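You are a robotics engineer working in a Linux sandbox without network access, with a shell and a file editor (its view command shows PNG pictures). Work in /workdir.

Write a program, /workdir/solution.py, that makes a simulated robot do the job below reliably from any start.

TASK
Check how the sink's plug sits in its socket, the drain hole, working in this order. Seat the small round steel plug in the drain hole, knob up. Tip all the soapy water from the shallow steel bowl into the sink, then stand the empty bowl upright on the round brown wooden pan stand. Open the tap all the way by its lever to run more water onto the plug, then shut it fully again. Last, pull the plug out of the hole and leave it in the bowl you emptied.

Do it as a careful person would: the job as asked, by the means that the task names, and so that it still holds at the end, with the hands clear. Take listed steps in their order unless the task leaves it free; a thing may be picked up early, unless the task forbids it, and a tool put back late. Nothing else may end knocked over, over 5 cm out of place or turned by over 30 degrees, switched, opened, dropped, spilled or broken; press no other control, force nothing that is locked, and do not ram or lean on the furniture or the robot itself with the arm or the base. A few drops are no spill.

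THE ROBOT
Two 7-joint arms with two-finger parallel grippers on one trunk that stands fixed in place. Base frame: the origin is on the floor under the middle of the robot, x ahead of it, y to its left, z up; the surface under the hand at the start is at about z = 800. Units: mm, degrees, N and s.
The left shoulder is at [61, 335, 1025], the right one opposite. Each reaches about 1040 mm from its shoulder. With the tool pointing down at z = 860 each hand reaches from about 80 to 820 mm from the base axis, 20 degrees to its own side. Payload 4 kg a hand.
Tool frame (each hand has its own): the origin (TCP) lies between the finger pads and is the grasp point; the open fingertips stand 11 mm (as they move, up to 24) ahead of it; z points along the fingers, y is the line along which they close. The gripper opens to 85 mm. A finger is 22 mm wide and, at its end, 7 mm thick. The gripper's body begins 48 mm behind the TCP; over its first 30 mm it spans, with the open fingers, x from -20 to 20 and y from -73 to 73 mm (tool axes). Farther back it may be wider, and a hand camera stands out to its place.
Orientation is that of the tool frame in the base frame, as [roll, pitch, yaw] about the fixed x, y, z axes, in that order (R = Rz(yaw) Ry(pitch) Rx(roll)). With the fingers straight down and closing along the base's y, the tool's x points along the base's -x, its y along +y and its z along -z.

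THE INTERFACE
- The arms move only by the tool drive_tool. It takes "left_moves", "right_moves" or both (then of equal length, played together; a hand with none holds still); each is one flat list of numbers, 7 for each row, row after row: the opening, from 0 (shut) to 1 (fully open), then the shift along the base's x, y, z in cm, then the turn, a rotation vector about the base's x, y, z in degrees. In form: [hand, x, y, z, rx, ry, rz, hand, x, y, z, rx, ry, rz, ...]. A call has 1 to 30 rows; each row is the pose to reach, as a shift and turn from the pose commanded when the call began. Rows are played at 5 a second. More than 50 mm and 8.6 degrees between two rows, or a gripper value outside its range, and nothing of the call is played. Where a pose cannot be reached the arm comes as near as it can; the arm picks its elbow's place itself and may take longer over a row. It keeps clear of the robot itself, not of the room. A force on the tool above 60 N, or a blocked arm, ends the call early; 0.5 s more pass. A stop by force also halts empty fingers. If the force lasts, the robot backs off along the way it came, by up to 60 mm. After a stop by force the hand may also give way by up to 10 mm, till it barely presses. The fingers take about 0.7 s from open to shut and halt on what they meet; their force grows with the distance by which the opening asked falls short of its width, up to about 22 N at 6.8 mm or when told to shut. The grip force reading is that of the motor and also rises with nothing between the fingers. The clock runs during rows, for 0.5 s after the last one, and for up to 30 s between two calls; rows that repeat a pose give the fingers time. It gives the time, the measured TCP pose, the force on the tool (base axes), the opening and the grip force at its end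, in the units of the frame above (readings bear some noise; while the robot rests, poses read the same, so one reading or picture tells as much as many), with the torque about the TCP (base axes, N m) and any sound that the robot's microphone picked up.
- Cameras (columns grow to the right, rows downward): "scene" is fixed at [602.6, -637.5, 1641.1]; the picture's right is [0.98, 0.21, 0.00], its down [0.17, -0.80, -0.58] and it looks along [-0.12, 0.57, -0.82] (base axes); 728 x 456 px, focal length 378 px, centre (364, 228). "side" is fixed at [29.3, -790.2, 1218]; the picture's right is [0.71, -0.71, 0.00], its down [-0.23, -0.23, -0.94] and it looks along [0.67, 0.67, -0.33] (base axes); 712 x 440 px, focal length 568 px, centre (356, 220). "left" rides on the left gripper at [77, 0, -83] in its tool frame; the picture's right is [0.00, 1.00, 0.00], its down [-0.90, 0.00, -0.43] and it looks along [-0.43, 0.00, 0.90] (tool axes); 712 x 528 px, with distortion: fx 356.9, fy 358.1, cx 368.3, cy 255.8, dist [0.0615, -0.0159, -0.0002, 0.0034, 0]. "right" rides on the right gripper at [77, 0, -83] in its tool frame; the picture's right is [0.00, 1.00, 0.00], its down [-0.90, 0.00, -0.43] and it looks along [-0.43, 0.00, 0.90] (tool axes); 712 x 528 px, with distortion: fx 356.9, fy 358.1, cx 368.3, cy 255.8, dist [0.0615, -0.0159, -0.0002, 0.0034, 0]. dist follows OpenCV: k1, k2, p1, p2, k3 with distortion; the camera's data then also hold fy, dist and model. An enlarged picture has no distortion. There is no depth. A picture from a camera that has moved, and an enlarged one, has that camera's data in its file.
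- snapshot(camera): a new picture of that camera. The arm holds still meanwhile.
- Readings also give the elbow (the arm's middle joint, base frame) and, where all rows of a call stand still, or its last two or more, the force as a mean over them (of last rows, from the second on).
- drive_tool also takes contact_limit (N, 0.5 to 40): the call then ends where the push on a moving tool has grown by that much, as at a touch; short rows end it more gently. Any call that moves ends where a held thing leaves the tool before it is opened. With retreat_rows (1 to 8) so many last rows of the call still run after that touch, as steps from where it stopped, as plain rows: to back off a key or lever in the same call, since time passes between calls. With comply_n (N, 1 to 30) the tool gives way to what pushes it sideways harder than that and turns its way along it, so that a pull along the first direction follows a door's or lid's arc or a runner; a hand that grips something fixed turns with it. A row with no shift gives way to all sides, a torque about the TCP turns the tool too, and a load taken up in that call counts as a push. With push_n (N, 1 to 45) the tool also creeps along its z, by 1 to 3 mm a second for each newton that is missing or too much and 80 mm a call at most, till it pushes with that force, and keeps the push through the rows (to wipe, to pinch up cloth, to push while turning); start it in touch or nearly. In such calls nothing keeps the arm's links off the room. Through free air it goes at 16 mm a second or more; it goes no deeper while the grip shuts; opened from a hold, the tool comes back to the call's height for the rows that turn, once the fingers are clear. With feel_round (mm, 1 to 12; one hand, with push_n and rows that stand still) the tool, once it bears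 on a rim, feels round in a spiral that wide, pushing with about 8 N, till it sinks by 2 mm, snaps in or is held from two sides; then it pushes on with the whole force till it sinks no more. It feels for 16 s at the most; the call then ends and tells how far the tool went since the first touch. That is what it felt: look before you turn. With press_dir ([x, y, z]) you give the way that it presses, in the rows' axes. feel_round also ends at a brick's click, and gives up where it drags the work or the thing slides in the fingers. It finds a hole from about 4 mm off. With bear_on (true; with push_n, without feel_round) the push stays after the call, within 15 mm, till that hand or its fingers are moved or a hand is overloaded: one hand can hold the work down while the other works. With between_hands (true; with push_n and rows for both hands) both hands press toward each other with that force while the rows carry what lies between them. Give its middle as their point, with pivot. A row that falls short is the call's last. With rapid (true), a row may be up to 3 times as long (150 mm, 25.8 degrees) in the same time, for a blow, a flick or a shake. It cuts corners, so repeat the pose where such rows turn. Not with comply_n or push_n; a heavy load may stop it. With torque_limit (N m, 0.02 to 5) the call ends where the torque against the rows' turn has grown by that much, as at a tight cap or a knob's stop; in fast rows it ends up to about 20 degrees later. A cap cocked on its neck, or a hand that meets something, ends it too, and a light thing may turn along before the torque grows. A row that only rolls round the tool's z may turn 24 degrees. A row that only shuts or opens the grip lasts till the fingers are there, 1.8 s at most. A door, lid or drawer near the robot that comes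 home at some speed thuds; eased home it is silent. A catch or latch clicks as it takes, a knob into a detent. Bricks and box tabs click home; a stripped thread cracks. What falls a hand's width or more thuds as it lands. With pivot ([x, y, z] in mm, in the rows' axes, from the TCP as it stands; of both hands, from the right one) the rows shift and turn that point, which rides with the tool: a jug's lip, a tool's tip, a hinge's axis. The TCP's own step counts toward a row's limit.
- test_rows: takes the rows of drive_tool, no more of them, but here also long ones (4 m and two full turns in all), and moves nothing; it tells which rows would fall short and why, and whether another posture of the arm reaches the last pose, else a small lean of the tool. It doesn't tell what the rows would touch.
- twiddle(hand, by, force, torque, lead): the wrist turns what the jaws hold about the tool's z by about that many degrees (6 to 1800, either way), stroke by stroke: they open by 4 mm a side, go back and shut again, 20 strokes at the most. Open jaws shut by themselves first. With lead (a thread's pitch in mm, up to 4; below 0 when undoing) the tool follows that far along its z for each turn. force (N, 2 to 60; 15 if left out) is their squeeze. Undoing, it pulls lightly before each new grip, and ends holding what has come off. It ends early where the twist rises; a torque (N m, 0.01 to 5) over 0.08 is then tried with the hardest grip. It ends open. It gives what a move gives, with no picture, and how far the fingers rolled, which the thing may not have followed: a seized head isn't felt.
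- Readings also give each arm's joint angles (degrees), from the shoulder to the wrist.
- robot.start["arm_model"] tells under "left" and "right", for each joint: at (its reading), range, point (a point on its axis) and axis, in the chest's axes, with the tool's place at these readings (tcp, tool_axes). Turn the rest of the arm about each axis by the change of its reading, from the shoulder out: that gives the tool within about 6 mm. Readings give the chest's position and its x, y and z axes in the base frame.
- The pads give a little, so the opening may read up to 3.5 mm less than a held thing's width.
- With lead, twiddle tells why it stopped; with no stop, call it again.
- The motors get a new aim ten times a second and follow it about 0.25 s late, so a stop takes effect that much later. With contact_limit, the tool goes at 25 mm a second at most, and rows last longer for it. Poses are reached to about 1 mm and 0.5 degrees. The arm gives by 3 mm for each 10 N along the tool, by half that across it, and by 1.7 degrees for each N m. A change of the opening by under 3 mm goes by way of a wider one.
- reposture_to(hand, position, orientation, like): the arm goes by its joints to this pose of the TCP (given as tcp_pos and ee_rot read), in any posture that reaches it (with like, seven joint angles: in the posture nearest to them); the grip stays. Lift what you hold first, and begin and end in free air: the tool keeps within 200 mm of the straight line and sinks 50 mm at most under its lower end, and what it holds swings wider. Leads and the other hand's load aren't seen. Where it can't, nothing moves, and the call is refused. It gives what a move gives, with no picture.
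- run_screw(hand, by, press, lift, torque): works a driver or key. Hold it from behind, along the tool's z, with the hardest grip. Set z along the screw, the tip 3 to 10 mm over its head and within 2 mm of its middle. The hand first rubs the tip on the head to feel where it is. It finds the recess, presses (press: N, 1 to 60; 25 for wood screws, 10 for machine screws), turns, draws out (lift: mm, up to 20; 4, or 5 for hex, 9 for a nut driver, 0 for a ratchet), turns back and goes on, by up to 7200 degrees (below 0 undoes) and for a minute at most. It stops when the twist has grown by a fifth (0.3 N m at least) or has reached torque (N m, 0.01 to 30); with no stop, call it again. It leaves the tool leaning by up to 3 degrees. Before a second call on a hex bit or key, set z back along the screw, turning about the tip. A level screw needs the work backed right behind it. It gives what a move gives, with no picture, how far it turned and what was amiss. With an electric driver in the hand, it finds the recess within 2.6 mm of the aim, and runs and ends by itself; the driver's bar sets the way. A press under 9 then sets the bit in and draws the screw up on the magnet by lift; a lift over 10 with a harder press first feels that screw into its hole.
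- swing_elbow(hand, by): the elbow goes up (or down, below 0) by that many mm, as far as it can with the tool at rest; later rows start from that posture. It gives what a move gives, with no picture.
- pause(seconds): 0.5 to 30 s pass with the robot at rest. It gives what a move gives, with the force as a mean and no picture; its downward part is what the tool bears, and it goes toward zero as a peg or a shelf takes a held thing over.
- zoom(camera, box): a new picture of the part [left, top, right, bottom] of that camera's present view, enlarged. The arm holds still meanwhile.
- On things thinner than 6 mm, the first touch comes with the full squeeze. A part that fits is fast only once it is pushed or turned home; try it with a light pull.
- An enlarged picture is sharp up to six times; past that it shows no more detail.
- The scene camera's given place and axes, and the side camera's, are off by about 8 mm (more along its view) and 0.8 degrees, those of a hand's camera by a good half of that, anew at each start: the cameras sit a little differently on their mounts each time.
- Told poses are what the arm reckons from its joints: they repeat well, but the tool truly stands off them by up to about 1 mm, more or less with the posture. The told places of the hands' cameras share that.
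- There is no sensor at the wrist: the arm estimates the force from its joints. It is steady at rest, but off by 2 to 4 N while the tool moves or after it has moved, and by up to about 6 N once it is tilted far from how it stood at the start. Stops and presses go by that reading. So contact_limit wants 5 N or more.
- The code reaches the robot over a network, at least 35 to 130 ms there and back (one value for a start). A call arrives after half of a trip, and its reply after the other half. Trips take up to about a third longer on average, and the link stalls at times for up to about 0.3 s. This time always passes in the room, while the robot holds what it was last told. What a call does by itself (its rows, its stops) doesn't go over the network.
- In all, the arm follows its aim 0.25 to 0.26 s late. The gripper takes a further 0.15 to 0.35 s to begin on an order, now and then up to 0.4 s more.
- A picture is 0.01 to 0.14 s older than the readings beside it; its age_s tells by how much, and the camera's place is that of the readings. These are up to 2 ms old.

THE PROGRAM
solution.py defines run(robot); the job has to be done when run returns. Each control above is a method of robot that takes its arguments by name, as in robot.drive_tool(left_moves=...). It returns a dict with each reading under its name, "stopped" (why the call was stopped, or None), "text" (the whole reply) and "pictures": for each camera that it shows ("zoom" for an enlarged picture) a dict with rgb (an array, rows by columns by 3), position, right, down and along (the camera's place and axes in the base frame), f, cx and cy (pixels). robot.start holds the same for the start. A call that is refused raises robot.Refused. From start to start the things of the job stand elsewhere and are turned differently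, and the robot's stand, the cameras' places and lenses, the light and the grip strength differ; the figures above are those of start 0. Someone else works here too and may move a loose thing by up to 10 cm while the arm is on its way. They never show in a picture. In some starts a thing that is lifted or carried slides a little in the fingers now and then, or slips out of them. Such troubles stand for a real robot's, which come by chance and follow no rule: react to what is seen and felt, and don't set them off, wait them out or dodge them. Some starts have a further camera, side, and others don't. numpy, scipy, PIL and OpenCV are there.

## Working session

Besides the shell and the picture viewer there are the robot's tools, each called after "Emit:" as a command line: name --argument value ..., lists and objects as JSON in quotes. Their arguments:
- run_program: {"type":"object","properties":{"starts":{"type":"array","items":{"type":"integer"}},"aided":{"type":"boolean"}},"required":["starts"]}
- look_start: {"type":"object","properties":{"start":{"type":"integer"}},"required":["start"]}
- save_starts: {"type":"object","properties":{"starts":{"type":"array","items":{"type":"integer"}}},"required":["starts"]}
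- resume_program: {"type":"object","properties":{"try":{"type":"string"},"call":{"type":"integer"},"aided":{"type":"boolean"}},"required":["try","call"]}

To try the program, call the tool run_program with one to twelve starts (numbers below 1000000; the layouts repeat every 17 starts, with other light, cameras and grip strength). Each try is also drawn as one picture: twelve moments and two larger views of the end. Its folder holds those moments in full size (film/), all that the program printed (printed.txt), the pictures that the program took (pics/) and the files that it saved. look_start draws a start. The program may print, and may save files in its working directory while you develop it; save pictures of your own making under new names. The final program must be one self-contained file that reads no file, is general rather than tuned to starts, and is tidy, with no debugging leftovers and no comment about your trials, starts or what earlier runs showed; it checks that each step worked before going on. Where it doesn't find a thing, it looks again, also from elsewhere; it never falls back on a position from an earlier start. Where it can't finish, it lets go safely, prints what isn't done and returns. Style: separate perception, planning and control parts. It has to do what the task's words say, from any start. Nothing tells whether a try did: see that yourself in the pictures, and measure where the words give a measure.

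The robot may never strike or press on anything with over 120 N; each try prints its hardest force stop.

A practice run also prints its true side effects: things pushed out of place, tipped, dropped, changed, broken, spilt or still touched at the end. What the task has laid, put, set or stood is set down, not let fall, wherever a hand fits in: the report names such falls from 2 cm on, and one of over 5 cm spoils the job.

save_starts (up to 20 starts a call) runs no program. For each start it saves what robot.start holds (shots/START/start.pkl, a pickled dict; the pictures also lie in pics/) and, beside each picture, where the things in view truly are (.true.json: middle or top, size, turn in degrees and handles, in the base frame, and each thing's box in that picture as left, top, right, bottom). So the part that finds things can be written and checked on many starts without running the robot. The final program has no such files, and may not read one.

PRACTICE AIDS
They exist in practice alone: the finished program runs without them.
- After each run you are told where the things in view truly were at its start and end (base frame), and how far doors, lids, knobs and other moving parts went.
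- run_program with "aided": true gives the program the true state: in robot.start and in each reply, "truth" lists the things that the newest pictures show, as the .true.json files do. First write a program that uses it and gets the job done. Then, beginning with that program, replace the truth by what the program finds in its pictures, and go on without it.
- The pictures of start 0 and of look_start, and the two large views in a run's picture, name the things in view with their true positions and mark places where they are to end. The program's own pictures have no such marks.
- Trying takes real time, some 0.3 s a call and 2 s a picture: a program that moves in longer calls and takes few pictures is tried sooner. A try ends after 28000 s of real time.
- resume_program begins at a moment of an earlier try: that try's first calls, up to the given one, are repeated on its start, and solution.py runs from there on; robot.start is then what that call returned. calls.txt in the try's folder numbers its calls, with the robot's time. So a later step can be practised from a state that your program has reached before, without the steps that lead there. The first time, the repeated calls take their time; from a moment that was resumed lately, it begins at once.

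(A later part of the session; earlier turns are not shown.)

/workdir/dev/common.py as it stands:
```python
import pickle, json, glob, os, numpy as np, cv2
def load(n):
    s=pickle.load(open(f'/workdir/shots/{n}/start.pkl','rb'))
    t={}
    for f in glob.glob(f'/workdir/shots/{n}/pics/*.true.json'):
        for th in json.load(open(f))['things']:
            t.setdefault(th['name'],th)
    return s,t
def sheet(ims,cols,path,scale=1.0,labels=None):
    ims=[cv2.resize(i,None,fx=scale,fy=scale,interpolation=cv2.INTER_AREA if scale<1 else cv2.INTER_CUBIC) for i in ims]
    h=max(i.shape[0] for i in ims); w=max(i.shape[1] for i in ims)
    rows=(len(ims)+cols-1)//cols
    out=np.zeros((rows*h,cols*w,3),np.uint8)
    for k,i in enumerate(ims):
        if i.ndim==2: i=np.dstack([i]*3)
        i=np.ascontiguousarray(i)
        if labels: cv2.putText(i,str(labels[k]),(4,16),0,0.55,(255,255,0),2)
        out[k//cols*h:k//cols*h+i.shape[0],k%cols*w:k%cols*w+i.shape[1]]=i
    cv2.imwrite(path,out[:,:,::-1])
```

View /workdir/view/all_scene.png

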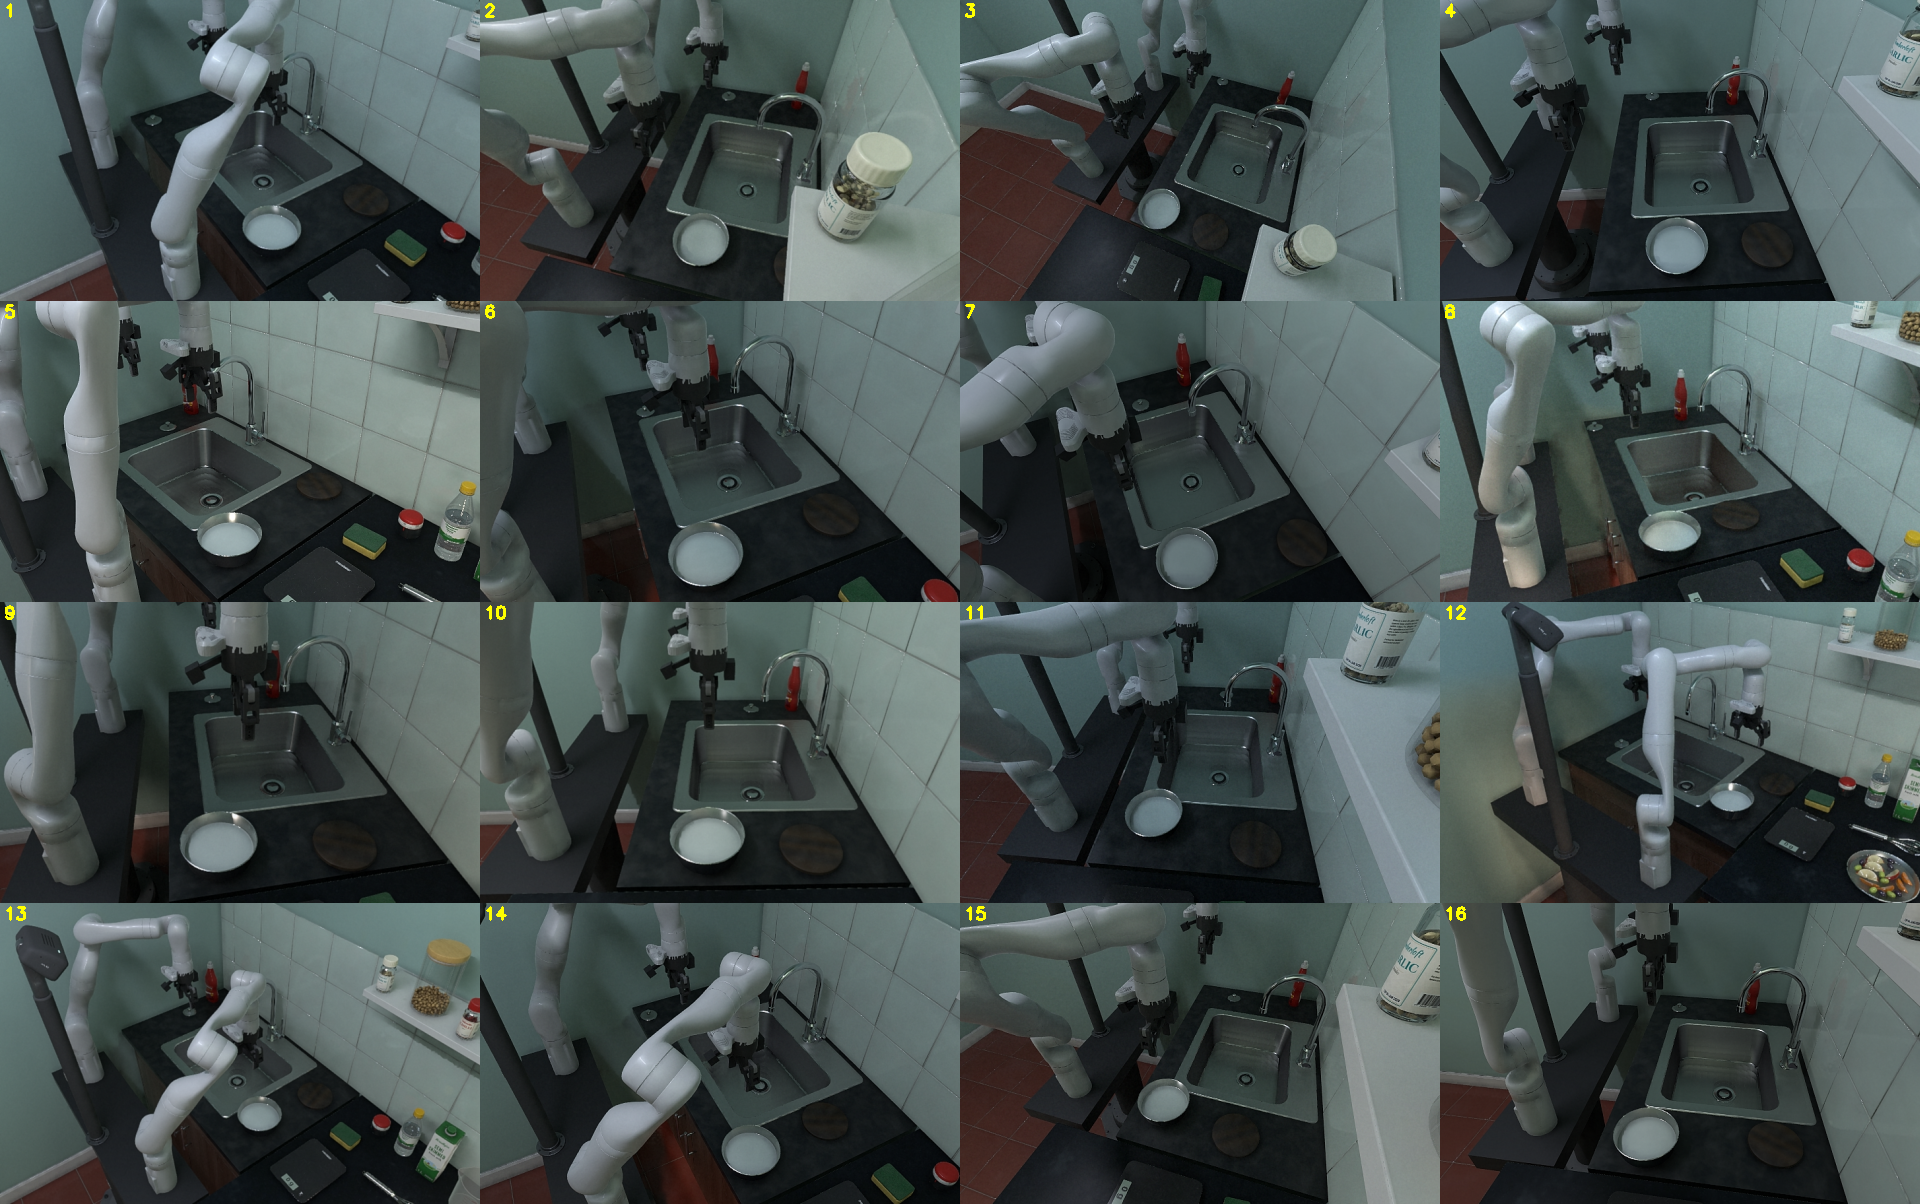

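View /workdir/view/all_left.png

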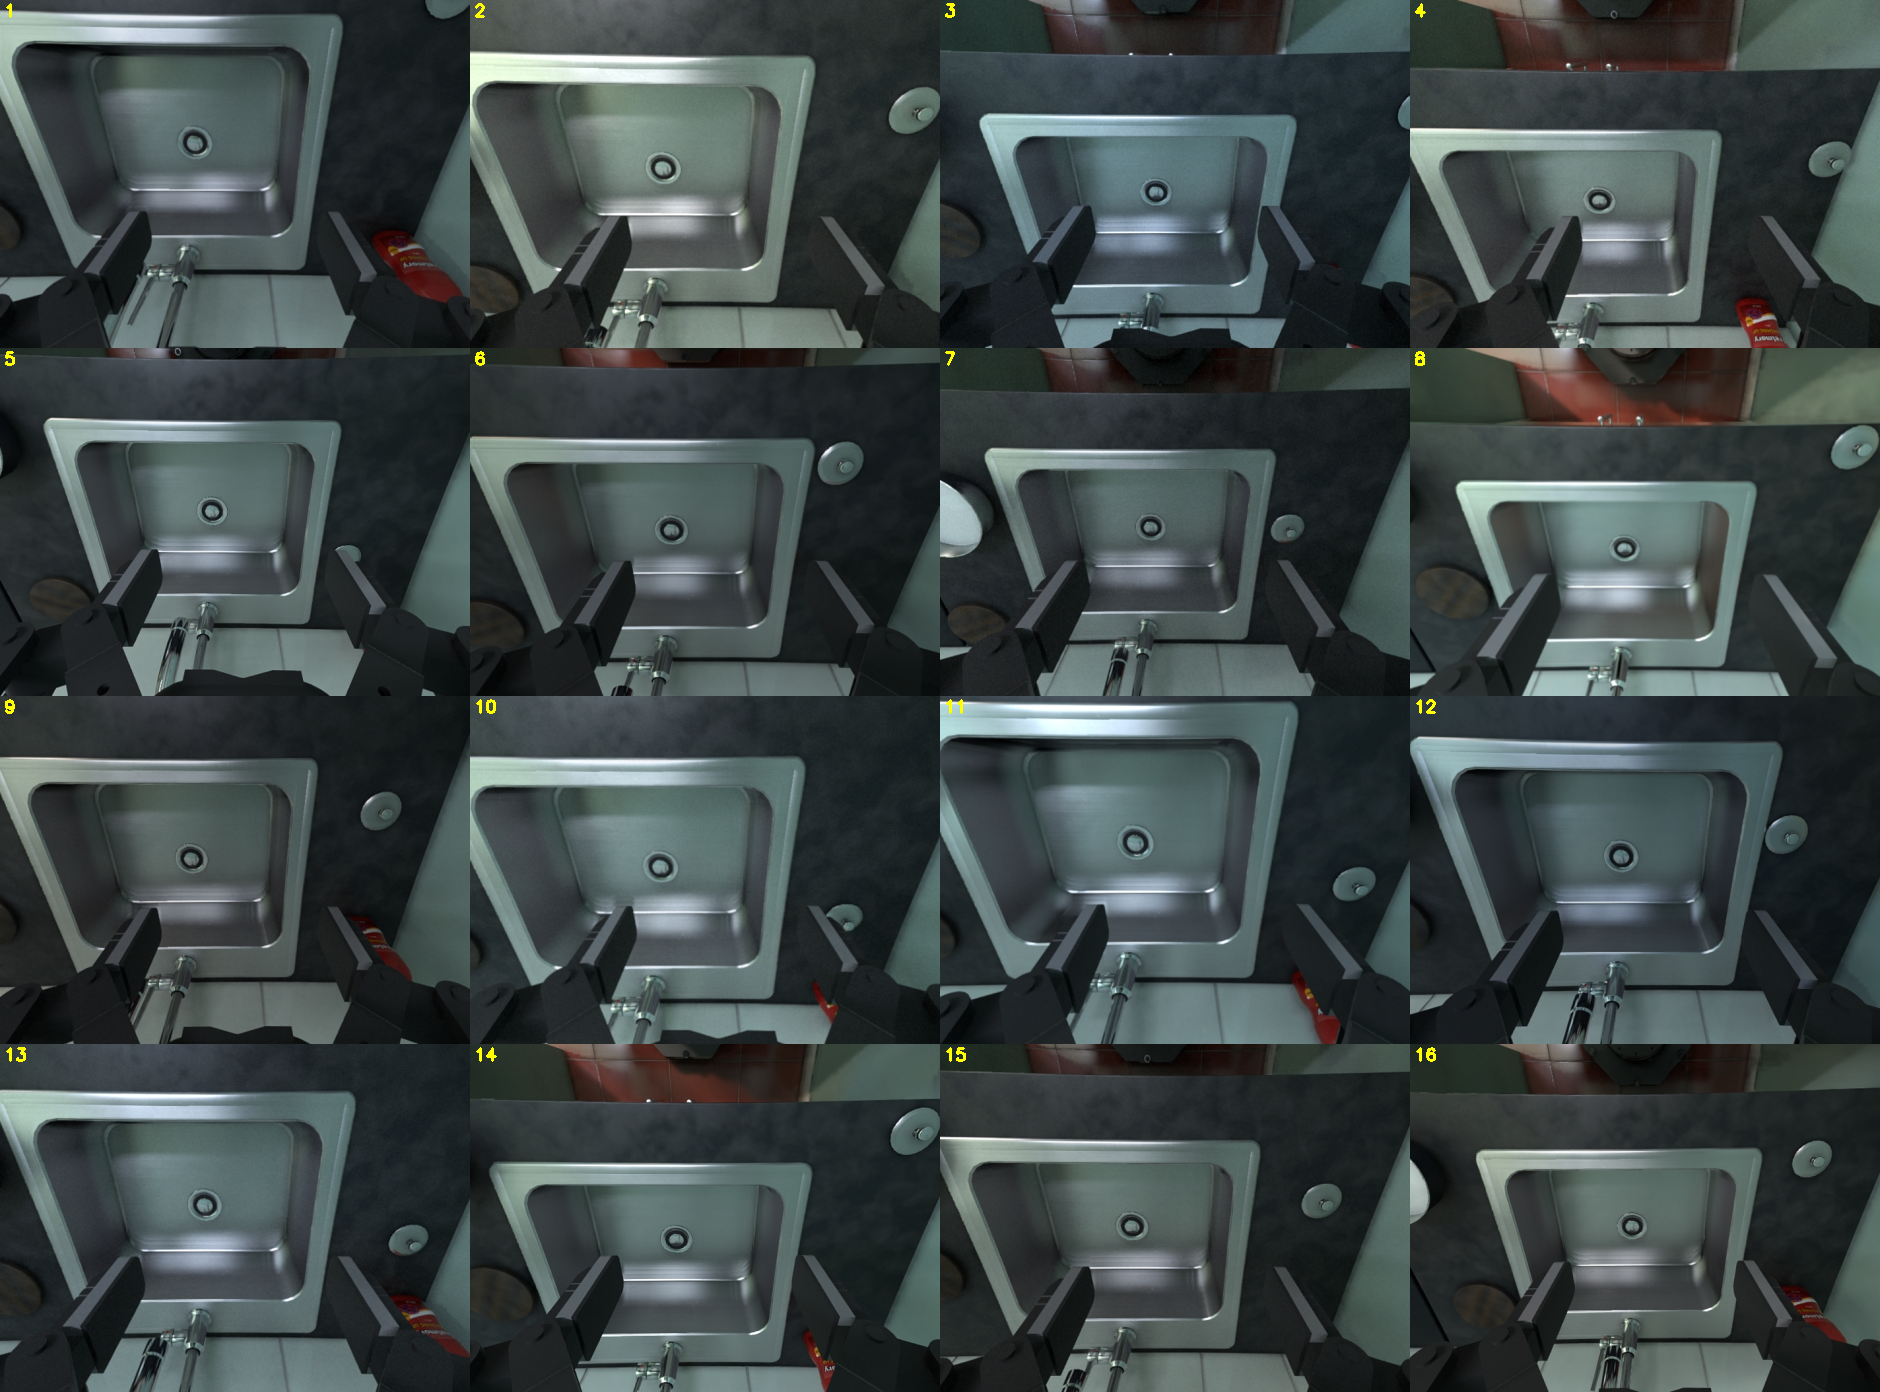

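View /workdir/view/all_right.png

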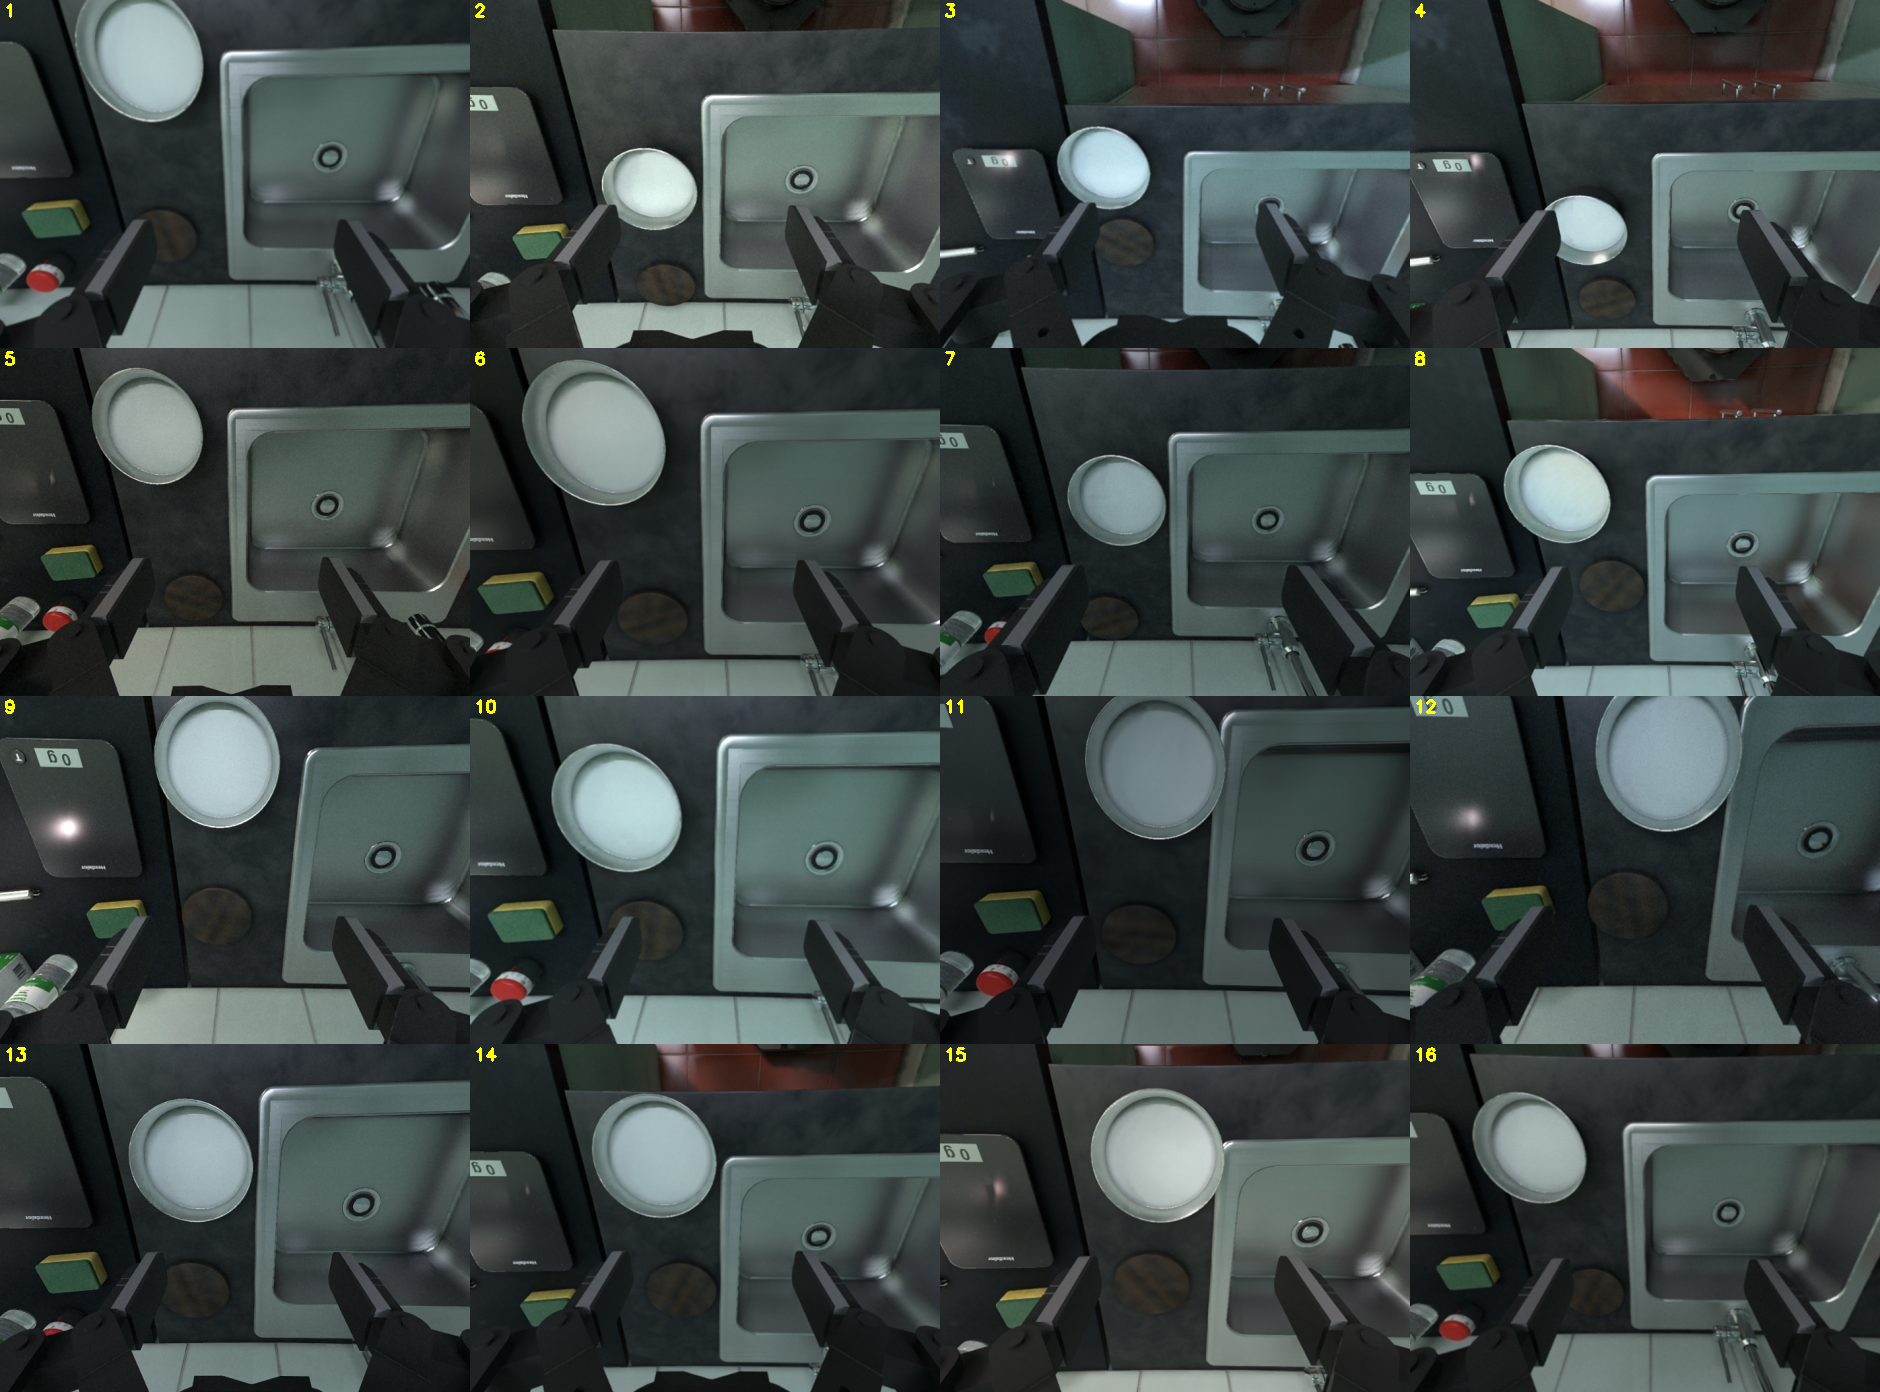

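```bash
cd /workdir/dev; python3 -c "
from common import *
from scipy.spatial.transform import Rotation as Ro
np.set_printoptions(precision=3,suppress=True,linewidth=200)
for n in range(17):
    s,t=load(n)
    for h in ['left','right']:
        R=Ro.from_euler('xyz',s[h+'_ee_rot'],degrees=True).as_matrix(); p=s['pictures'][h]
        print(n,h,R.T@(p['position']-s[h+'_tcp_pos']),R.T@p['along'],R.T@p['right'],p['f'],p['fy'],p['cx'],p['cy'],p['dist'],s[h+'_joint angles'])
s,t=load(2)
a=s['pictures']['left']['rgb']; 
s2,_=load(6); b=s2['pictures']['left']['rgb']
s3,_=load(10); c=s3['pictures']['side']['rgb']
s4,_=load(8); d=s4['pictures']['side']['rgb']
sheet([c,d,load(9)[0]['pictures']['scene']['rgb'],load(12)[0]['pictures']['side']['rgb']],2,'../view/a.png',1.3)
"
```

```text
0 left [ 76.9   0.2 -83.1] [-0.431 -0.     0.902] [-0.001  1.    -0.   ] 356.9 358.1 368.3 255.8 [ 0.061 -0.016 -0.     0.003  0.   ] [10.3, 19.0, -27.3, 69.7, 8.6, 93.3, 144.1]
0 right [ 75.904   0.066 -83.201] [-0.43  -0.002  0.903] [-0.001  1.     0.001] 356.9 358.1 368.3 255.8 [ 0.061 -0.016 -0.     0.003  0.   ] [121.0, -37.4, 76.9, 88.7, 36.6, 98.8, 139.7]
1 left [ 76.545  -0.2   -83.267] [-0.43  -0.001  0.903] [-0.     1.     0.001] 356.9 358.1 368.3 255.8 [ 0.061 -0.016 -0.     0.003  0.   ] [10.5, 19.2, -27.3, 71.4, 8.6, 91.4, 143.8]
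1 right [ 76.154  -0.633 -83.233] [-0.429  0.     0.903] [0. 1. 0.] 356.9 358.1 368.3 255.8 [ 0.061 -0.016 -0.     0.003  0.   ] [-41.2, 22.0, -84.6, 82.2, 22.0, 95.2, 139.1]
2 left [ 76.7  -0.2 -83.3] [-0.43   0.001  0.903] [ 0.001  1.    -0.   ] 356.9 358.1 368.3 255.8 [ 0.061 -0.016 -0.     0.003  0.   ] [6.4, 19.2, -30.9, 78.5, 9.7, 85.0, 143.2]
2 right [ 76.    0.2 -83.4] [-0.431  0.     0.903] [ 0.  1. -0.] 356.9 358.1 368.3 255.8 [ 0.061 -0.016 -0.     0.003  0.   ] [-51.0, 22.3, -92.3, 86.4, 22.4, 94.2, 140.3]
3 left [ 77.   -0.1 -83.2] [-0.429  0.001  0.903] [ 0.     1.    -0.001] 356.9 358.1 368.3 255.8 [ 0.061 -0.016 -0.     0.003  0.   ] [26.4, 22.7, -11.4, 66.0, 4.4, 91.7, 143.2]
3 right [ 76.455  -0.455 -83.234] [-0.43   0.002  0.903] [ 0.     1.    -0.002] 356.9 358.1 368.3 255.8 [ 0.061 -0.016 -0.     0.003  0.   ] [117.4, -27.2, 69.8, 87.3, 25.9, 101.3, 135.8]
4 left [ 77.     -0.034 -83.3  ] [-0.43  -0.     0.903] [-0.  1.  0.] 356.9 358.1 368.3 255.8 [ 0.061 -0.016 -0.     0.003  0.   ] [0.8, 16.6, -34.0, 78.4, 9.2, 87.8, 146.1]
4 right [ 77.298  -0.624 -83.401] [-0.431 -0.001  0.903] [-0.     1.     0.002] 356.9 358.1 368.3 255.8 [ 0.061 -0.016 -0.     0.003  0.   ] [119.9, -29.4, 70.5, 90.4, 27.9, 99.0, 132.6]
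5 left [ 77.1   0.1 -83.2] [-0.428 -0.     0.903] [0.001 1.    0.001] 356.9 358.1 368.3 255.8 [ 0.061 -0.016 -0.     0.003  0.   ] [24.7, 11.1, -17.2, 71.4, 3.3, 98.0, 139.0]
5 right [ 77.8   0.  -83.4] [-0.429 -0.001  0.903] [0.001 1.    0.001] 356.9 358.1 368.3 255.8 [ 0.061 -0.016 -0.     0.003  0.   ] [-28.0, 7.0, -48.7, 79.9, 5.3, 95.5, 160.0]
6 left [ 76.5  -0.  -83.5] [-0.431 -0.     0.902] [-0.  1.  0.] 356.9 358.1 368.3 255.8 [ 0.061 -0.016 -0.     0.003  0.   ] [14.1, 19.3, -22.3, 74.9, 7.2, 87.2, 144.3]
6 right [ 76.2     0.345 -83.2  ] [-0.431 -0.002  0.902] [-0.001  1.     0.001] 356.9 358.1 368.3 255.8 [ 0.061 -0.016 -0.     0.003  0.   ] [-25.1, 24.1, -54.5, 79.7, 19.5, 85.9, 151.6]
7 left [ 76.7   0.1 -83.3] [-0.43  -0.001  0.903] [-0.001  1.     0.   ] 356.9 358.1 368.3 255.8 [ 0.061 -0.016 -0.     0.003  0.   ] [39.9, 10.1, 2.8, 72.7, -0.5, 97.2, 142.7]
7 right [ 77.355  -0.5   -83.335] [-0.43  -0.001  0.903] [-0.001  1.     0.001] 356.9 358.1 368.3 255.8 [ 0.061 -0.016 -0.     0.003  0.   ] [-44.5, 18.5, -83.6, 78.7, 18.7, 98.7, 144.2]
8 left [ 76.809   0.146 -83.468] [-0.431 -0.001  0.902] [0.    1.    0.001] 356.9 358.1 368.3 255.8 [ 0.061 -0.016 -0.     0.003  0.   ] [27.9, 11.5, -13.9, 77.0, 2.9, 91.7, 138.5]
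8 right [ 77.799  -0.436 -83.   ] [-0.432  0.001  0.902] [ 0.001  1.    -0.001] 356.9 358.1 368.3 255.8 [ 0.061 -0.016 -0.     0.003  0.   ] [-51.1, 23.8, -94.3, 86.7, 23.8, 94.7, 138.5]
9 left [ 76.9   0.2 -83.2] [-0.43   0.     0.903] [-0.  1. -0.] 356.9 358.1 368.3 255.8 [ 0.061 -0.016 -0.     0.003  0.   ] [5.3, 17.7, -31.4, 71.0, 9.2, 93.7, 145.0]
9 right [ 77.655   0.1   -83.336] [-0.431 -0.001  0.902] [-0.001  1.     0.001] 356.9 358.1 368.3 255.8 [ 0.061 -0.016 -0.     0.003  0.   ] [49.6, 21.9, 81.5, 82.1, -21.8, 94.1, -150.5]
10 left [ 76.7   0.2 -83.3] [-0.429 -0.002  0.903] [-0.001  1.     0.001] 356.9 358.1 368.3 255.8 [ 0.061 -0.016 -0.     0.003  0.   ] [0.4, 19.2, -37.7, 80.9, 11.7, 83.7, 142.3]
10 right [ 76.453  -0.988 -83.235] [-0.429 -0.     0.903] [0. 1. 0.] 356.9 358.1 368.3 255.8 [ 0.061 -0.016 -0.     0.003  0.   ] [-35.2, 30.8, -74.7, 80.5, 29.6, 90.3, 143.1]
11 left [ 76.8     0.023 -83.2  ] [-0.431 -0.     0.902] [-0.  1. -0.] 356.9 358.1 368.3 255.8 [ 0.061 -0.016 -0.     0.003  0.   ] [5.4, 19.7, -33.3, 77.4, 10.7, 85.9, 142.0]
11 right [ 75.855  -0.033 -83.233] [-0.431  0.     0.903] [0.001 1.    0.   ] 356.9 358.1 368.3 255.8 [ 0.061 -0.016 -0.     0.003  0.   ] [125.6, -38.3, 80.6, 90.0, 38.0, 95.7, 136.9]
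12 left [ 77.    0.  -83.2] [-0.43  -0.001  0.903] [-0.002  1.     0.001] 356.9 358.1 368.3 255.8 [ 0.061 -0.016 -0.     0.003  0.   ] [25.6, 22.1, -11.5, 67.2, 4.3, 91.1, 143.7]
12 right [ 76.355  -0.5   -83.333] [-0.43  -0.001  0.903] [-0.003  1.     0.   ] 356.9 358.1 368.3 255.8 [ 0.061 -0.016 -0.     0.003  0.   ] [36.0, 27.5, 70.3, 79.8, -25.8, 90.1, -148.0]
13 left [ 76.9   0.2 -83.1] [-0.43   0.001  0.903] [ 0.001  1.    -0.001] 356.9 358.1 368.3 255.8 [ 0.061 -0.016 -0.     0.003  0.   ] [16.9, 20.9, -21.8, 68.9, 7.6, 91.6, 142.9]
13 right [ 77.556   0.029 -83.135] [-0.43   0.002  0.903] [ 0.001  1.    -0.002] 356.9 358.1 368.3 255.8 [ 0.061 -0.016 -0.     0.003  0.   ] [-41.8, 30.4, -79.1, 83.1, 29.8, 90.4, 144.4]
14 left [ 77.1     0.245 -82.9  ] [-0.431 -0.002  0.902] [-0.     1.     0.002] 356.9 358.1 368.3 255.8 [ 0.061 -0.016 -0.     0.003  0.   ] [15.3, 21.4, -24.4, 70.3, 8.8, 90.1, 141.8]
14 right [ 77.001   0.61  -82.999] [-0.431 -0.002  0.902] [0.    1.    0.003] 356.9 358.1 368.3 255.8 [ 0.061 -0.016 -0.     0.003  0.   ] [-40.0, 30.3, -77.9, 82.0, 29.5, 90.8, 144.4]
15 left [ 76.8   0.2 -83.2] [-0.43   0.     0.903] [ 0.  1. -0.] 356.9 358.1 368.3 255.8 [ 0.061 -0.016 -0.     0.003  0.   ] [2.4, 18.8, -36.4, 73.4, 11.1, 91.2, 142.9]
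15 right [ 77.6   0.6 -83.3] [-0.431  0.     0.902] [ 0.  1. -0.] 356.9 358.1 368.3 255.8 [ 0.061 -0.016 -0.     0.003  0.   ] [125.2, -41.9, 77.0, 92.4, 41.0, 96.8, 133.5]
16 left [ 77.2     0.055 -83.2  ] [-0.43   0.001  0.903] [ 0.     1.    -0.001] 356.9 358.1 368.3 255.8 [ 0.061 -0.016 -0.     0.003  0.   ] [42.9, 13.5, 3.3, 69.3, -0.9, 97.2, 140.3]
16 right [ 77.255   0.41  -83.234] [-0.43   0.     0.903] [0.002 1.    0.   ] 356.9 358.1 368.3 255.8 [ 0.061 -0.016 -0.     0.003  0.   ] [-31.2, 17.0, -69.0, 77.7, 15.9, 95.7, 144.7]
```

View /workdir/view/a.png

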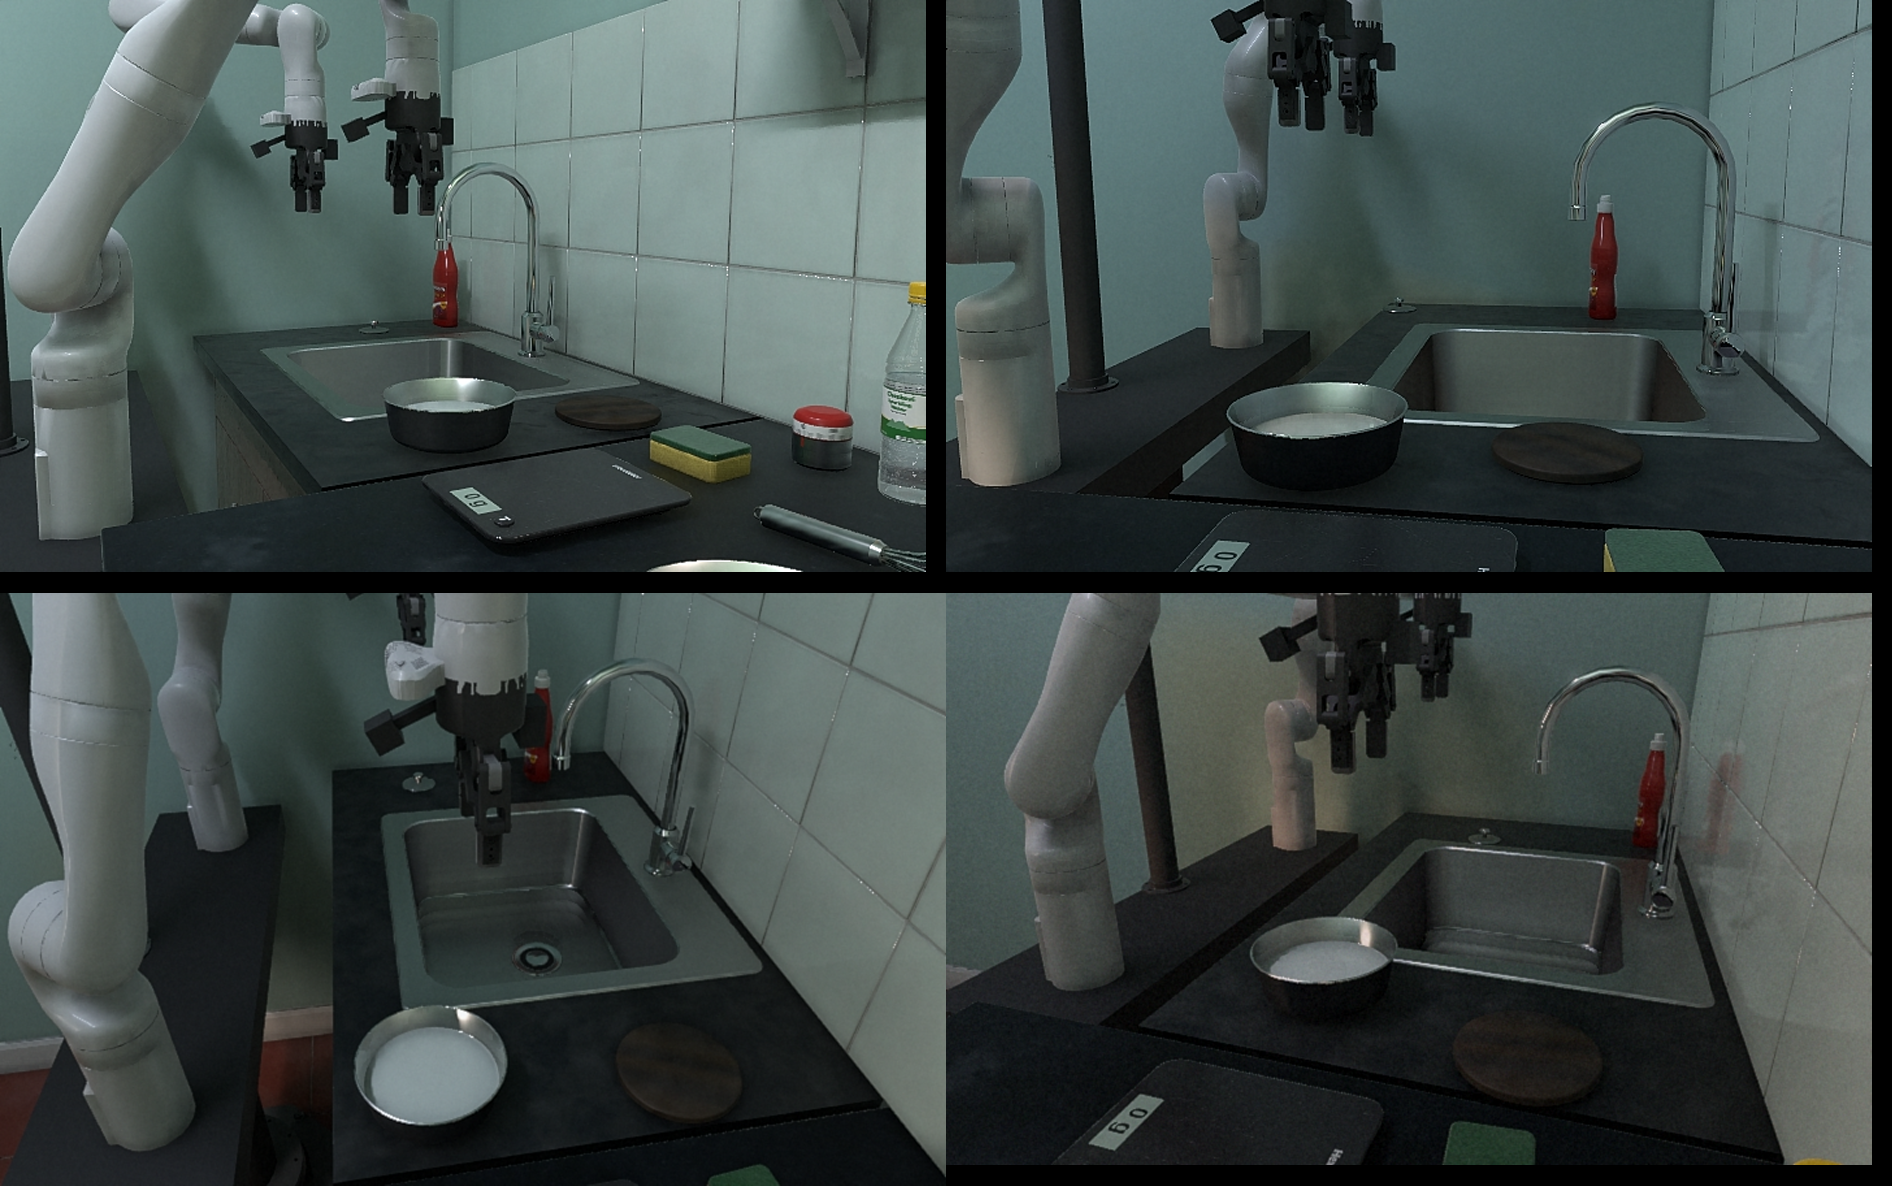

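```bash
cd /workdir; cat > dev/base.py <<'EOF'
import numpy as np, cv2, pickle, time
from scipy.spatial.transform import Rotation as Ro
np.set_printoptions(precision=2,suppress=True,linewidth=200)
def rotv(v): return Ro.from_rotvec(np.asarray(v,float),degrees=True).as_matrix()
def tool_R(az,lean,spin=0.0):
    """tool z leaning by `lean` from straight down towards azimuth az; spin 0: camera on the far/upper side"""
    R0=np.array([[1,0,0],[0,-1,0],[0,0,-1.]])
    return rotv([0,0,az])@rotv([0,-lean,0])@R0@rotv([0,0,spin])
class Kin:
    def __init__(s,start,hand):
        m=start['arm_model'][hand]; C=np.array(start['chest axes']).T; c=np.array(start['chest position'])
        s.at=np.array(m['at']); s.rng=np.array(m['range']); s.P=np.array(m['point'])@C.T+c; s.A=np.array(m['axis'])@C.T
        s.A/=np.linalg.norm(s.A,axis=1)[:,None]
        s.t=C@np.array(m['tcp'])+c; s.R=C@np.array(m['tool_axes']).T
    def fk(s,q):
        R=np.eye(3); t=np.zeros(3); P=[];A=[]
        Rs=Ro.from_rotvec(s.A*(np.asarray(q)-s.at)[:,None],degrees=True).as_matrix()
        for i in range(7):
            P.append(R@s.P[i]+t);A.append(R@s.A[i])
            t=t+R@(s.P[i]-Rs[i]@s.P[i]); R=R@Rs[i]
        return R@s.t+t,R@s.R,np.array(P),np.array(A)
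    def ik(s,p,R,q0,pref=None,it=200):
        q=np.array(q0,float)
        for k in range(it):
            t,Rt,P,A=s.fk(q)
            e=np.r_[(p-t)/300,Ro.from_matrix(R@Rt.T).as_rotvec()]
            J=np.vstack([np.cross(A,t-P).T/300,A.T])
            Ji=J.T@np.linalg.inv(J@J.T+1e-3*np.eye(6))
            d=Ji@e
            if pref is not None and k<it-20: d+= (np.eye(7)-np.linalg.pinv(J)@J)@np.radians(pref-q)*0.3
            d*=min(1,0.3/(np.abs(d).max()+1e-9))
            q=np.clip(q+np.degrees(d),s.rng[:,0]+1,s.rng[:,1]-1)
            if np.abs(d).max()<1e-5: break
        return q,np.linalg.norm(e[:3])*300,np.degrees(np.linalg.norm(e[3:]))
class Bot:
    def __init__(s,robot):
        s.r=robot; s.last=robot.start; s.grip={h:min(1,robot.start[h+'_grip_width']/85) for h in('left','right')}; s.n=0
        s.truth={}
        s.note(robot.start)
    def note(s,o):
        if 'left_tcp_pos' in o: s.last=o
        t=o.get('truth')
        if t:
            for th in (t['things'] if isinstance(t,dict) else t): s.truth[th['name']]=th
    def pose(s,h): return np.array(s.last[h+'_tcp_pos']),Ro.from_euler('xyz',s.last[h+'_ee_rot'],degrees=True).as_matrix()
    def show(s,h,tag=''):
        o=s.last; print(tag,'t',o['clock'],h,o[h+'_tcp_pos'],o[h+'_ee_rot'],'F',o[h+'_wrist_force'],'M',o[h+'_moment'],'w',o[h+'_grip_width'],o[h+'_finger_force'],'q',o[h+'_joint angles'],'el',o[h+'_elbow'],'stop',o['stopped'])
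    def path(s,h,poses,grip=None,**kw):
        if grip is not None: s.grip[h]=grip
        for i in range(0,len(poses),30):
            p0,R0=s.pose(h); rows=[]
            for p,R in poses[i:i+30]:
                rows+=[s.grip[h],*((p-p0)/10),*Ro.from_matrix(R@R0.T).as_rotvec(degrees=True)]
            o=s.r.drive_tool(**{h+'_moves':[float(v) for v in rows]},**kw); s.note(o)
            if o['stopped']: print('STOP',o['stopped']); break
        return o
    def move(s,h,p=None,R=None,grip=None,step=35,ang=7,hold=0,**kw):
        p0,R0=s.pose(h); p=p0 if p is None else np.array(p,float); R=R0 if R is None else R
        rv=Ro.from_matrix(R@R0.T).as_rotvec(degrees=True)
        n=int(max(1,np.ceil(np.linalg.norm(p-p0)/step),np.ceil(np.linalg.norm(rv)/ang)))
        return s.path(h,[(p0+(p-p0)*k/n,rotv(rv*k/n)@R0) for k in list(range(1,n+1))+[n]*hold],grip,**kw)
    def repost(s,h,p,R,like=None):
        kw={} if like is None else {'like':[float(v) for v in like]}
        o=s.r.reposture_to(hand=h,position=[float(v) for v in p],orientation=[float(v) for v in Ro.from_matrix(R).as_euler('xyz',degrees=True)],**kw); s.note(o); return o
    def snap(s,c,name=None):
        o=s.r.snapshot(camera=c); s.note(o); p=o['pictures'][c]
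        if name: pickle.dump((p,{k:v for k,v in s.last.items() if k!='pictures'},dict(s.truth)),open(name+'.pkl','wb'))
        return p
    def zoom(s,c,box,name=None):
        o=s.r.zoom(camera=c,box=[int(v) for v in box]); s.note(o); p=o['pictures']['zoom']
        if name: pickle.dump((p,{k:v for k,v in s.last.items() if k!='pictures'},dict(s.truth)),open(name+'.pkl','wb'))
        return p
def proj(pic,X):
    X=np.atleast_2d(X)-pic['position']; z=X@pic['along']; x=X@pic['right']/z; y=X@pic['down']/z
    if pic.get('dist') is not None:
        k1,k2,p1,p2,k3=pic['dist']; r2=x*x+y*y; g=1+k1*r2+k2*r2*r2
        x,y=x*g+2*p1*x*y+p2*(r2+2*x*x),y*g+p1*(r2+2*y*y)+2*p2*x*y
    return np.c_[pic['cx']+pic['f']*x,pic['cy']+pic.get('fy',pic['f'])*y]
EOF
cat > dev/e1.py <<'EOF'
def run(robot):
    b=Bot(robot); T=b.truth
    print(list(T))
    plug=np.array(T['plug']['centre']); dr=np.array(T['kitchen sink plug hole']['top']); lev=np.array(T['tap lever']['pivot']); bowl=np.array(T['steel bowl of soapy water']['centre'])
    t=time.time()
    o=b.move('left',[420,250,1100]); print(o['text']); print(o.keys(), o['pictures'].keys(),time.time()-t)
    k=Kin(robot.start,'left')
    R=tool_R(0,25); p=plug+[-40,0,150]
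    q,e,a=k.ik(p,R,[0,20,0,80,0,60,0],pref=np.array([0,20,0,80,0,60,0.])); print(q,e,a)
    o=b.repost('left',p,R,q); print(o['text'])
    b.snap('left','l1')
    b.move('left',plug+[0,0,60],R); b.show('left'); pic=b.snap('left','l2')
    u=proj(pic,plug)[0]; z=b.zoom('left',[u[0]-120,u[1]-90,u[0]+120,u[1]+90],'l2z'); print({a:(v if a!='rgb' else v.shape) for a,v in z.items()})
    b.move('left',plug+[-70,0,70],tool_R(0,25,0)); b.show('left'); pic=b.snap('left','l3')
    for c in ('scene','side'):
        pic=robot.start['pictures'][c]
        for nm,X,r in (('plug',plug,25),('lev',lev+[0,0,40],50),('bowl',bowl,80)):
            u=proj(pic,X)[0]; b.zoom(c,[u[0]-r*1.3,u[1]-r,u[0]+r*1.3,u[1]+r],c+nm)
    k=Kin(robot.start,'right')
    R=tool_R(25,25); p=dr+[-150,-80,330]
    q,e,a=k.ik(p,R,[0,20,0,80,0,60,0],pref=np.array([0,20,0,80,0,60,0.])); print(q,e,a)
    o=b.repost('right',p,R,q); print(o['text'])
    b.snap('right','r1')
    b.move('right',dr+[-70,-35,120],R); b.show('right'); pic=b.snap('right','r2')
    u=proj(pic,dr)[0]; z=b.zoom('right',[u[0]-120,u[1]-90,u[0]+120,u[1]+90],'r2z')
    b.snap('scene');b.snap('side')
    b.move('right',p,R); 
    b.move('right',lev+[-200,-100,100],tool_R(20,75)); b.show('right'); pic=b.snap('right','r3')
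    b.move('right',lev+[-100,-55,85],tool_R(20,75)); b.show('right'); pic=b.snap('right','r4')
    b.snap('scene');b.snap('side')
    print(robot.test_rows(right_moves=[1,30,0,0,0,0,0]))
EOF
cat dev/base.py dev/e1.py > solution.py
```

```text
(no output)
```

Emit:
run_program --starts '[10]' --aided true

```text
start 10: the program ran to its end; ended at 31 s after 29 calls; force stops 0; side effects: none; picture: runs/002_start10/film.png
truly, at the start (base frame, mm): plug middle [648.0, 378.0, 813.0], turned 135.0 degrees; kitchen sink plug hole top [623.0, 0.0, 630.0], turned -90.0 degrees; steel bowl of soapy water middle [467.0, -398.0, 829.0], turned 10.0 degrees; sink bowl middle [594.0, 0.0, 642.0], turned -90.0 degrees; wooden pan stand middle [706.0, -400.0, 807.0], turned -11.0 degrees; tap lever middle [828.0, -60.0, 872.0], turned to 0.0 degrees (shut 0.0, open 40.0); tap spout middle [750.0, 0.0, 1072.0], turned to 0.0 degrees (shut 0.0, open 60.0)
truly, at the end (base frame, mm): plug middle [648.0, 378.0, 813.0], turned 135.0 degrees; kitchen sink plug hole top [623.0, 0.0, 630.0], turned -90.0 degrees; steel bowl of soapy water middle [467.0, -398.0, 829.0], turned 10.0 degrees; sink bowl middle [594.0, 0.0, 642.0], turned -90.0 degrees; wooden pan stand middle [706.0, -400.0, 807.0], turned -11.0 degrees; tap lever middle [828.0, -60.0, 872.0], turned to 0.0 degrees (shut 0.0, open 40.0); tap spout middle [750.0, 0.0, 1072.0], turned to 0.0 degrees (shut 0.0, open 60.0); washing-up liquid middle [829.0, 390.0, 912.0], turned -90.0 degrees
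truly, parts that move: tap lever turns from 0 (shut) to 40 (open) degrees: 0 at the start, 0 to 0 on the way, 0 at the end; tap spout turns from 0 (shut) to 60 (open) degrees: 0 at the start, 0 to 0 on the way, 0 at the end

left_grip_width: 85.2
left_finger_force: 0.1
left_joint angles: [-9.2, 26.3, -2.8, 113.3, -5.4, 15.6, 12.1]
left_elbow: [243.0, 365.0, 1402.0]
right_tcp_pos: [472.7, -79.8, 960.0]
right_ee_rot: [179.8, -24.9, 25.1]
right_wrist_force: [-0.5, 2.6, -0.8]
right_moment: [-0.34, 0.06, -0.38]
right_grip_width: 85.2
right_finger_force: 0.1
right_joint angles: [25.9, 14.8, -9.3, 112.9, 13.7, 28.6, -20.0]
right_elbow: [158.1, -288.2, 1432.1]
chest position: [0.0, 0.0, 1024.9]
chest axes: [[1.0, 0.0, 0.0], [0.0, 1.0, 0.0], [0.0, 0.0, 1.0]]
 t 24.3 right [553.5, -35.1, 749.2] [-180.0, -25.1, 24.9] F [-2.3, 1.9, 1.2] M [-0.26, -0.29, -0.33] w 85.2 0.1 q [35.3, 46.8, 4.2, 107.3, 19.8, 1.1, -27.9] el [313.9, -157.1, 1311.8] stop None
 t 29.2 right [629.4, -146.0, 952.5] [-179.5, -74.9, 19.4] F [-4.4, 5.0, 0.1] M [-0.19, -0.32, -1.17] w 85.2 0.0 q [25.0, 40.5, 12.6, 135.0, 6.9, -70.5, -9.2] el [310.8, -219.0, 1344.2] stop None
 t 30.7 right [727.6, -100.1, 936.6] [179.1, -74.9, 20.9] F [-3.2, 2.7, -1.2] M [0.02, -0.42, -0.82] w 85.2 0.1 q [26.1, 46.7, 11.4, 114.8, 4.5, -56.3, -9.8] el [338.1, -200.0, 1312.0] stop None
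{'stopped': None, 'text': 'every row is in reach', 'every row is in reach': '', 'truth': [{'name': 'plug', 'centre': [648.0, 378.0, 813.0], 'size': [68.0, 68.0, 27.0], 'yaw': 135.0, 'tilt': 0, 'foot_top_z': [800.0, 827.0], 'handles': [[648.0, 378.0, 822.0]]}, {'name': 'kitchen sink plug hole', 'top': [623.0, 0.0, 630.0], 'size': [24.0, 24.0], 'yaw': -90.0}, {'name': 'steel bowl of soapy water', 'centre': [467.0, -398.0, 829.0], 'size': [164.0, 164.0, 59.0], 'yaw': 10.0, 'tilt': 0, 'foot_top_z': [800.0, 859.0]}, {'name': 'sink bowl', 'centre': [594.0, 0.0, 642.0], 'size': [468.0, 381.0, 316.0], 'yaw': -90.0, 'tilt': 0, 'foot_top_z': [484.0, 800.0]}, {'name': 'wooden pan stand', 'centre': [706.0, -400.0, 807.0], 'size': [144.0, 144.0, 13.0], 'yaw': -11.0, 'tilt': 0, 'foot_top_z': [800.0, 813.0]}, {'name': 'tap lever', 'centre': [828.0, -60.0, 872.0], 'handles': [[828.0, -65.0, 938.0]], 'moves': 'turns', 'axis': [0.0, -1.0, 0.0], 'pivot': [828.0, -46.0, 852.0], 'now': 0.0, 'shut_open': [0.0, 40.0]}, {'name': 'tap spout', 'centre': [750.0, 0.0, 1072.0], 'handles': [[638.0, 0.0, 1035.0]], 'moves': 'turns', 'axis': [0.0, 0.0, 1.0], 'pivot': [828.0, 0.0, 892.0], 'now': 0.0, 'shut_open': [0.0, 60.0]}, {'name': 'washing-up liquid', 'centre': [829.0, 390.0, 912.0], 'size': [78.0, 50.0, 225.0], 'yaw': -90.0, 'tilt': 0, 'foot_top_z': [800.0, 1025.0]}], 'pictures': {}}
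```

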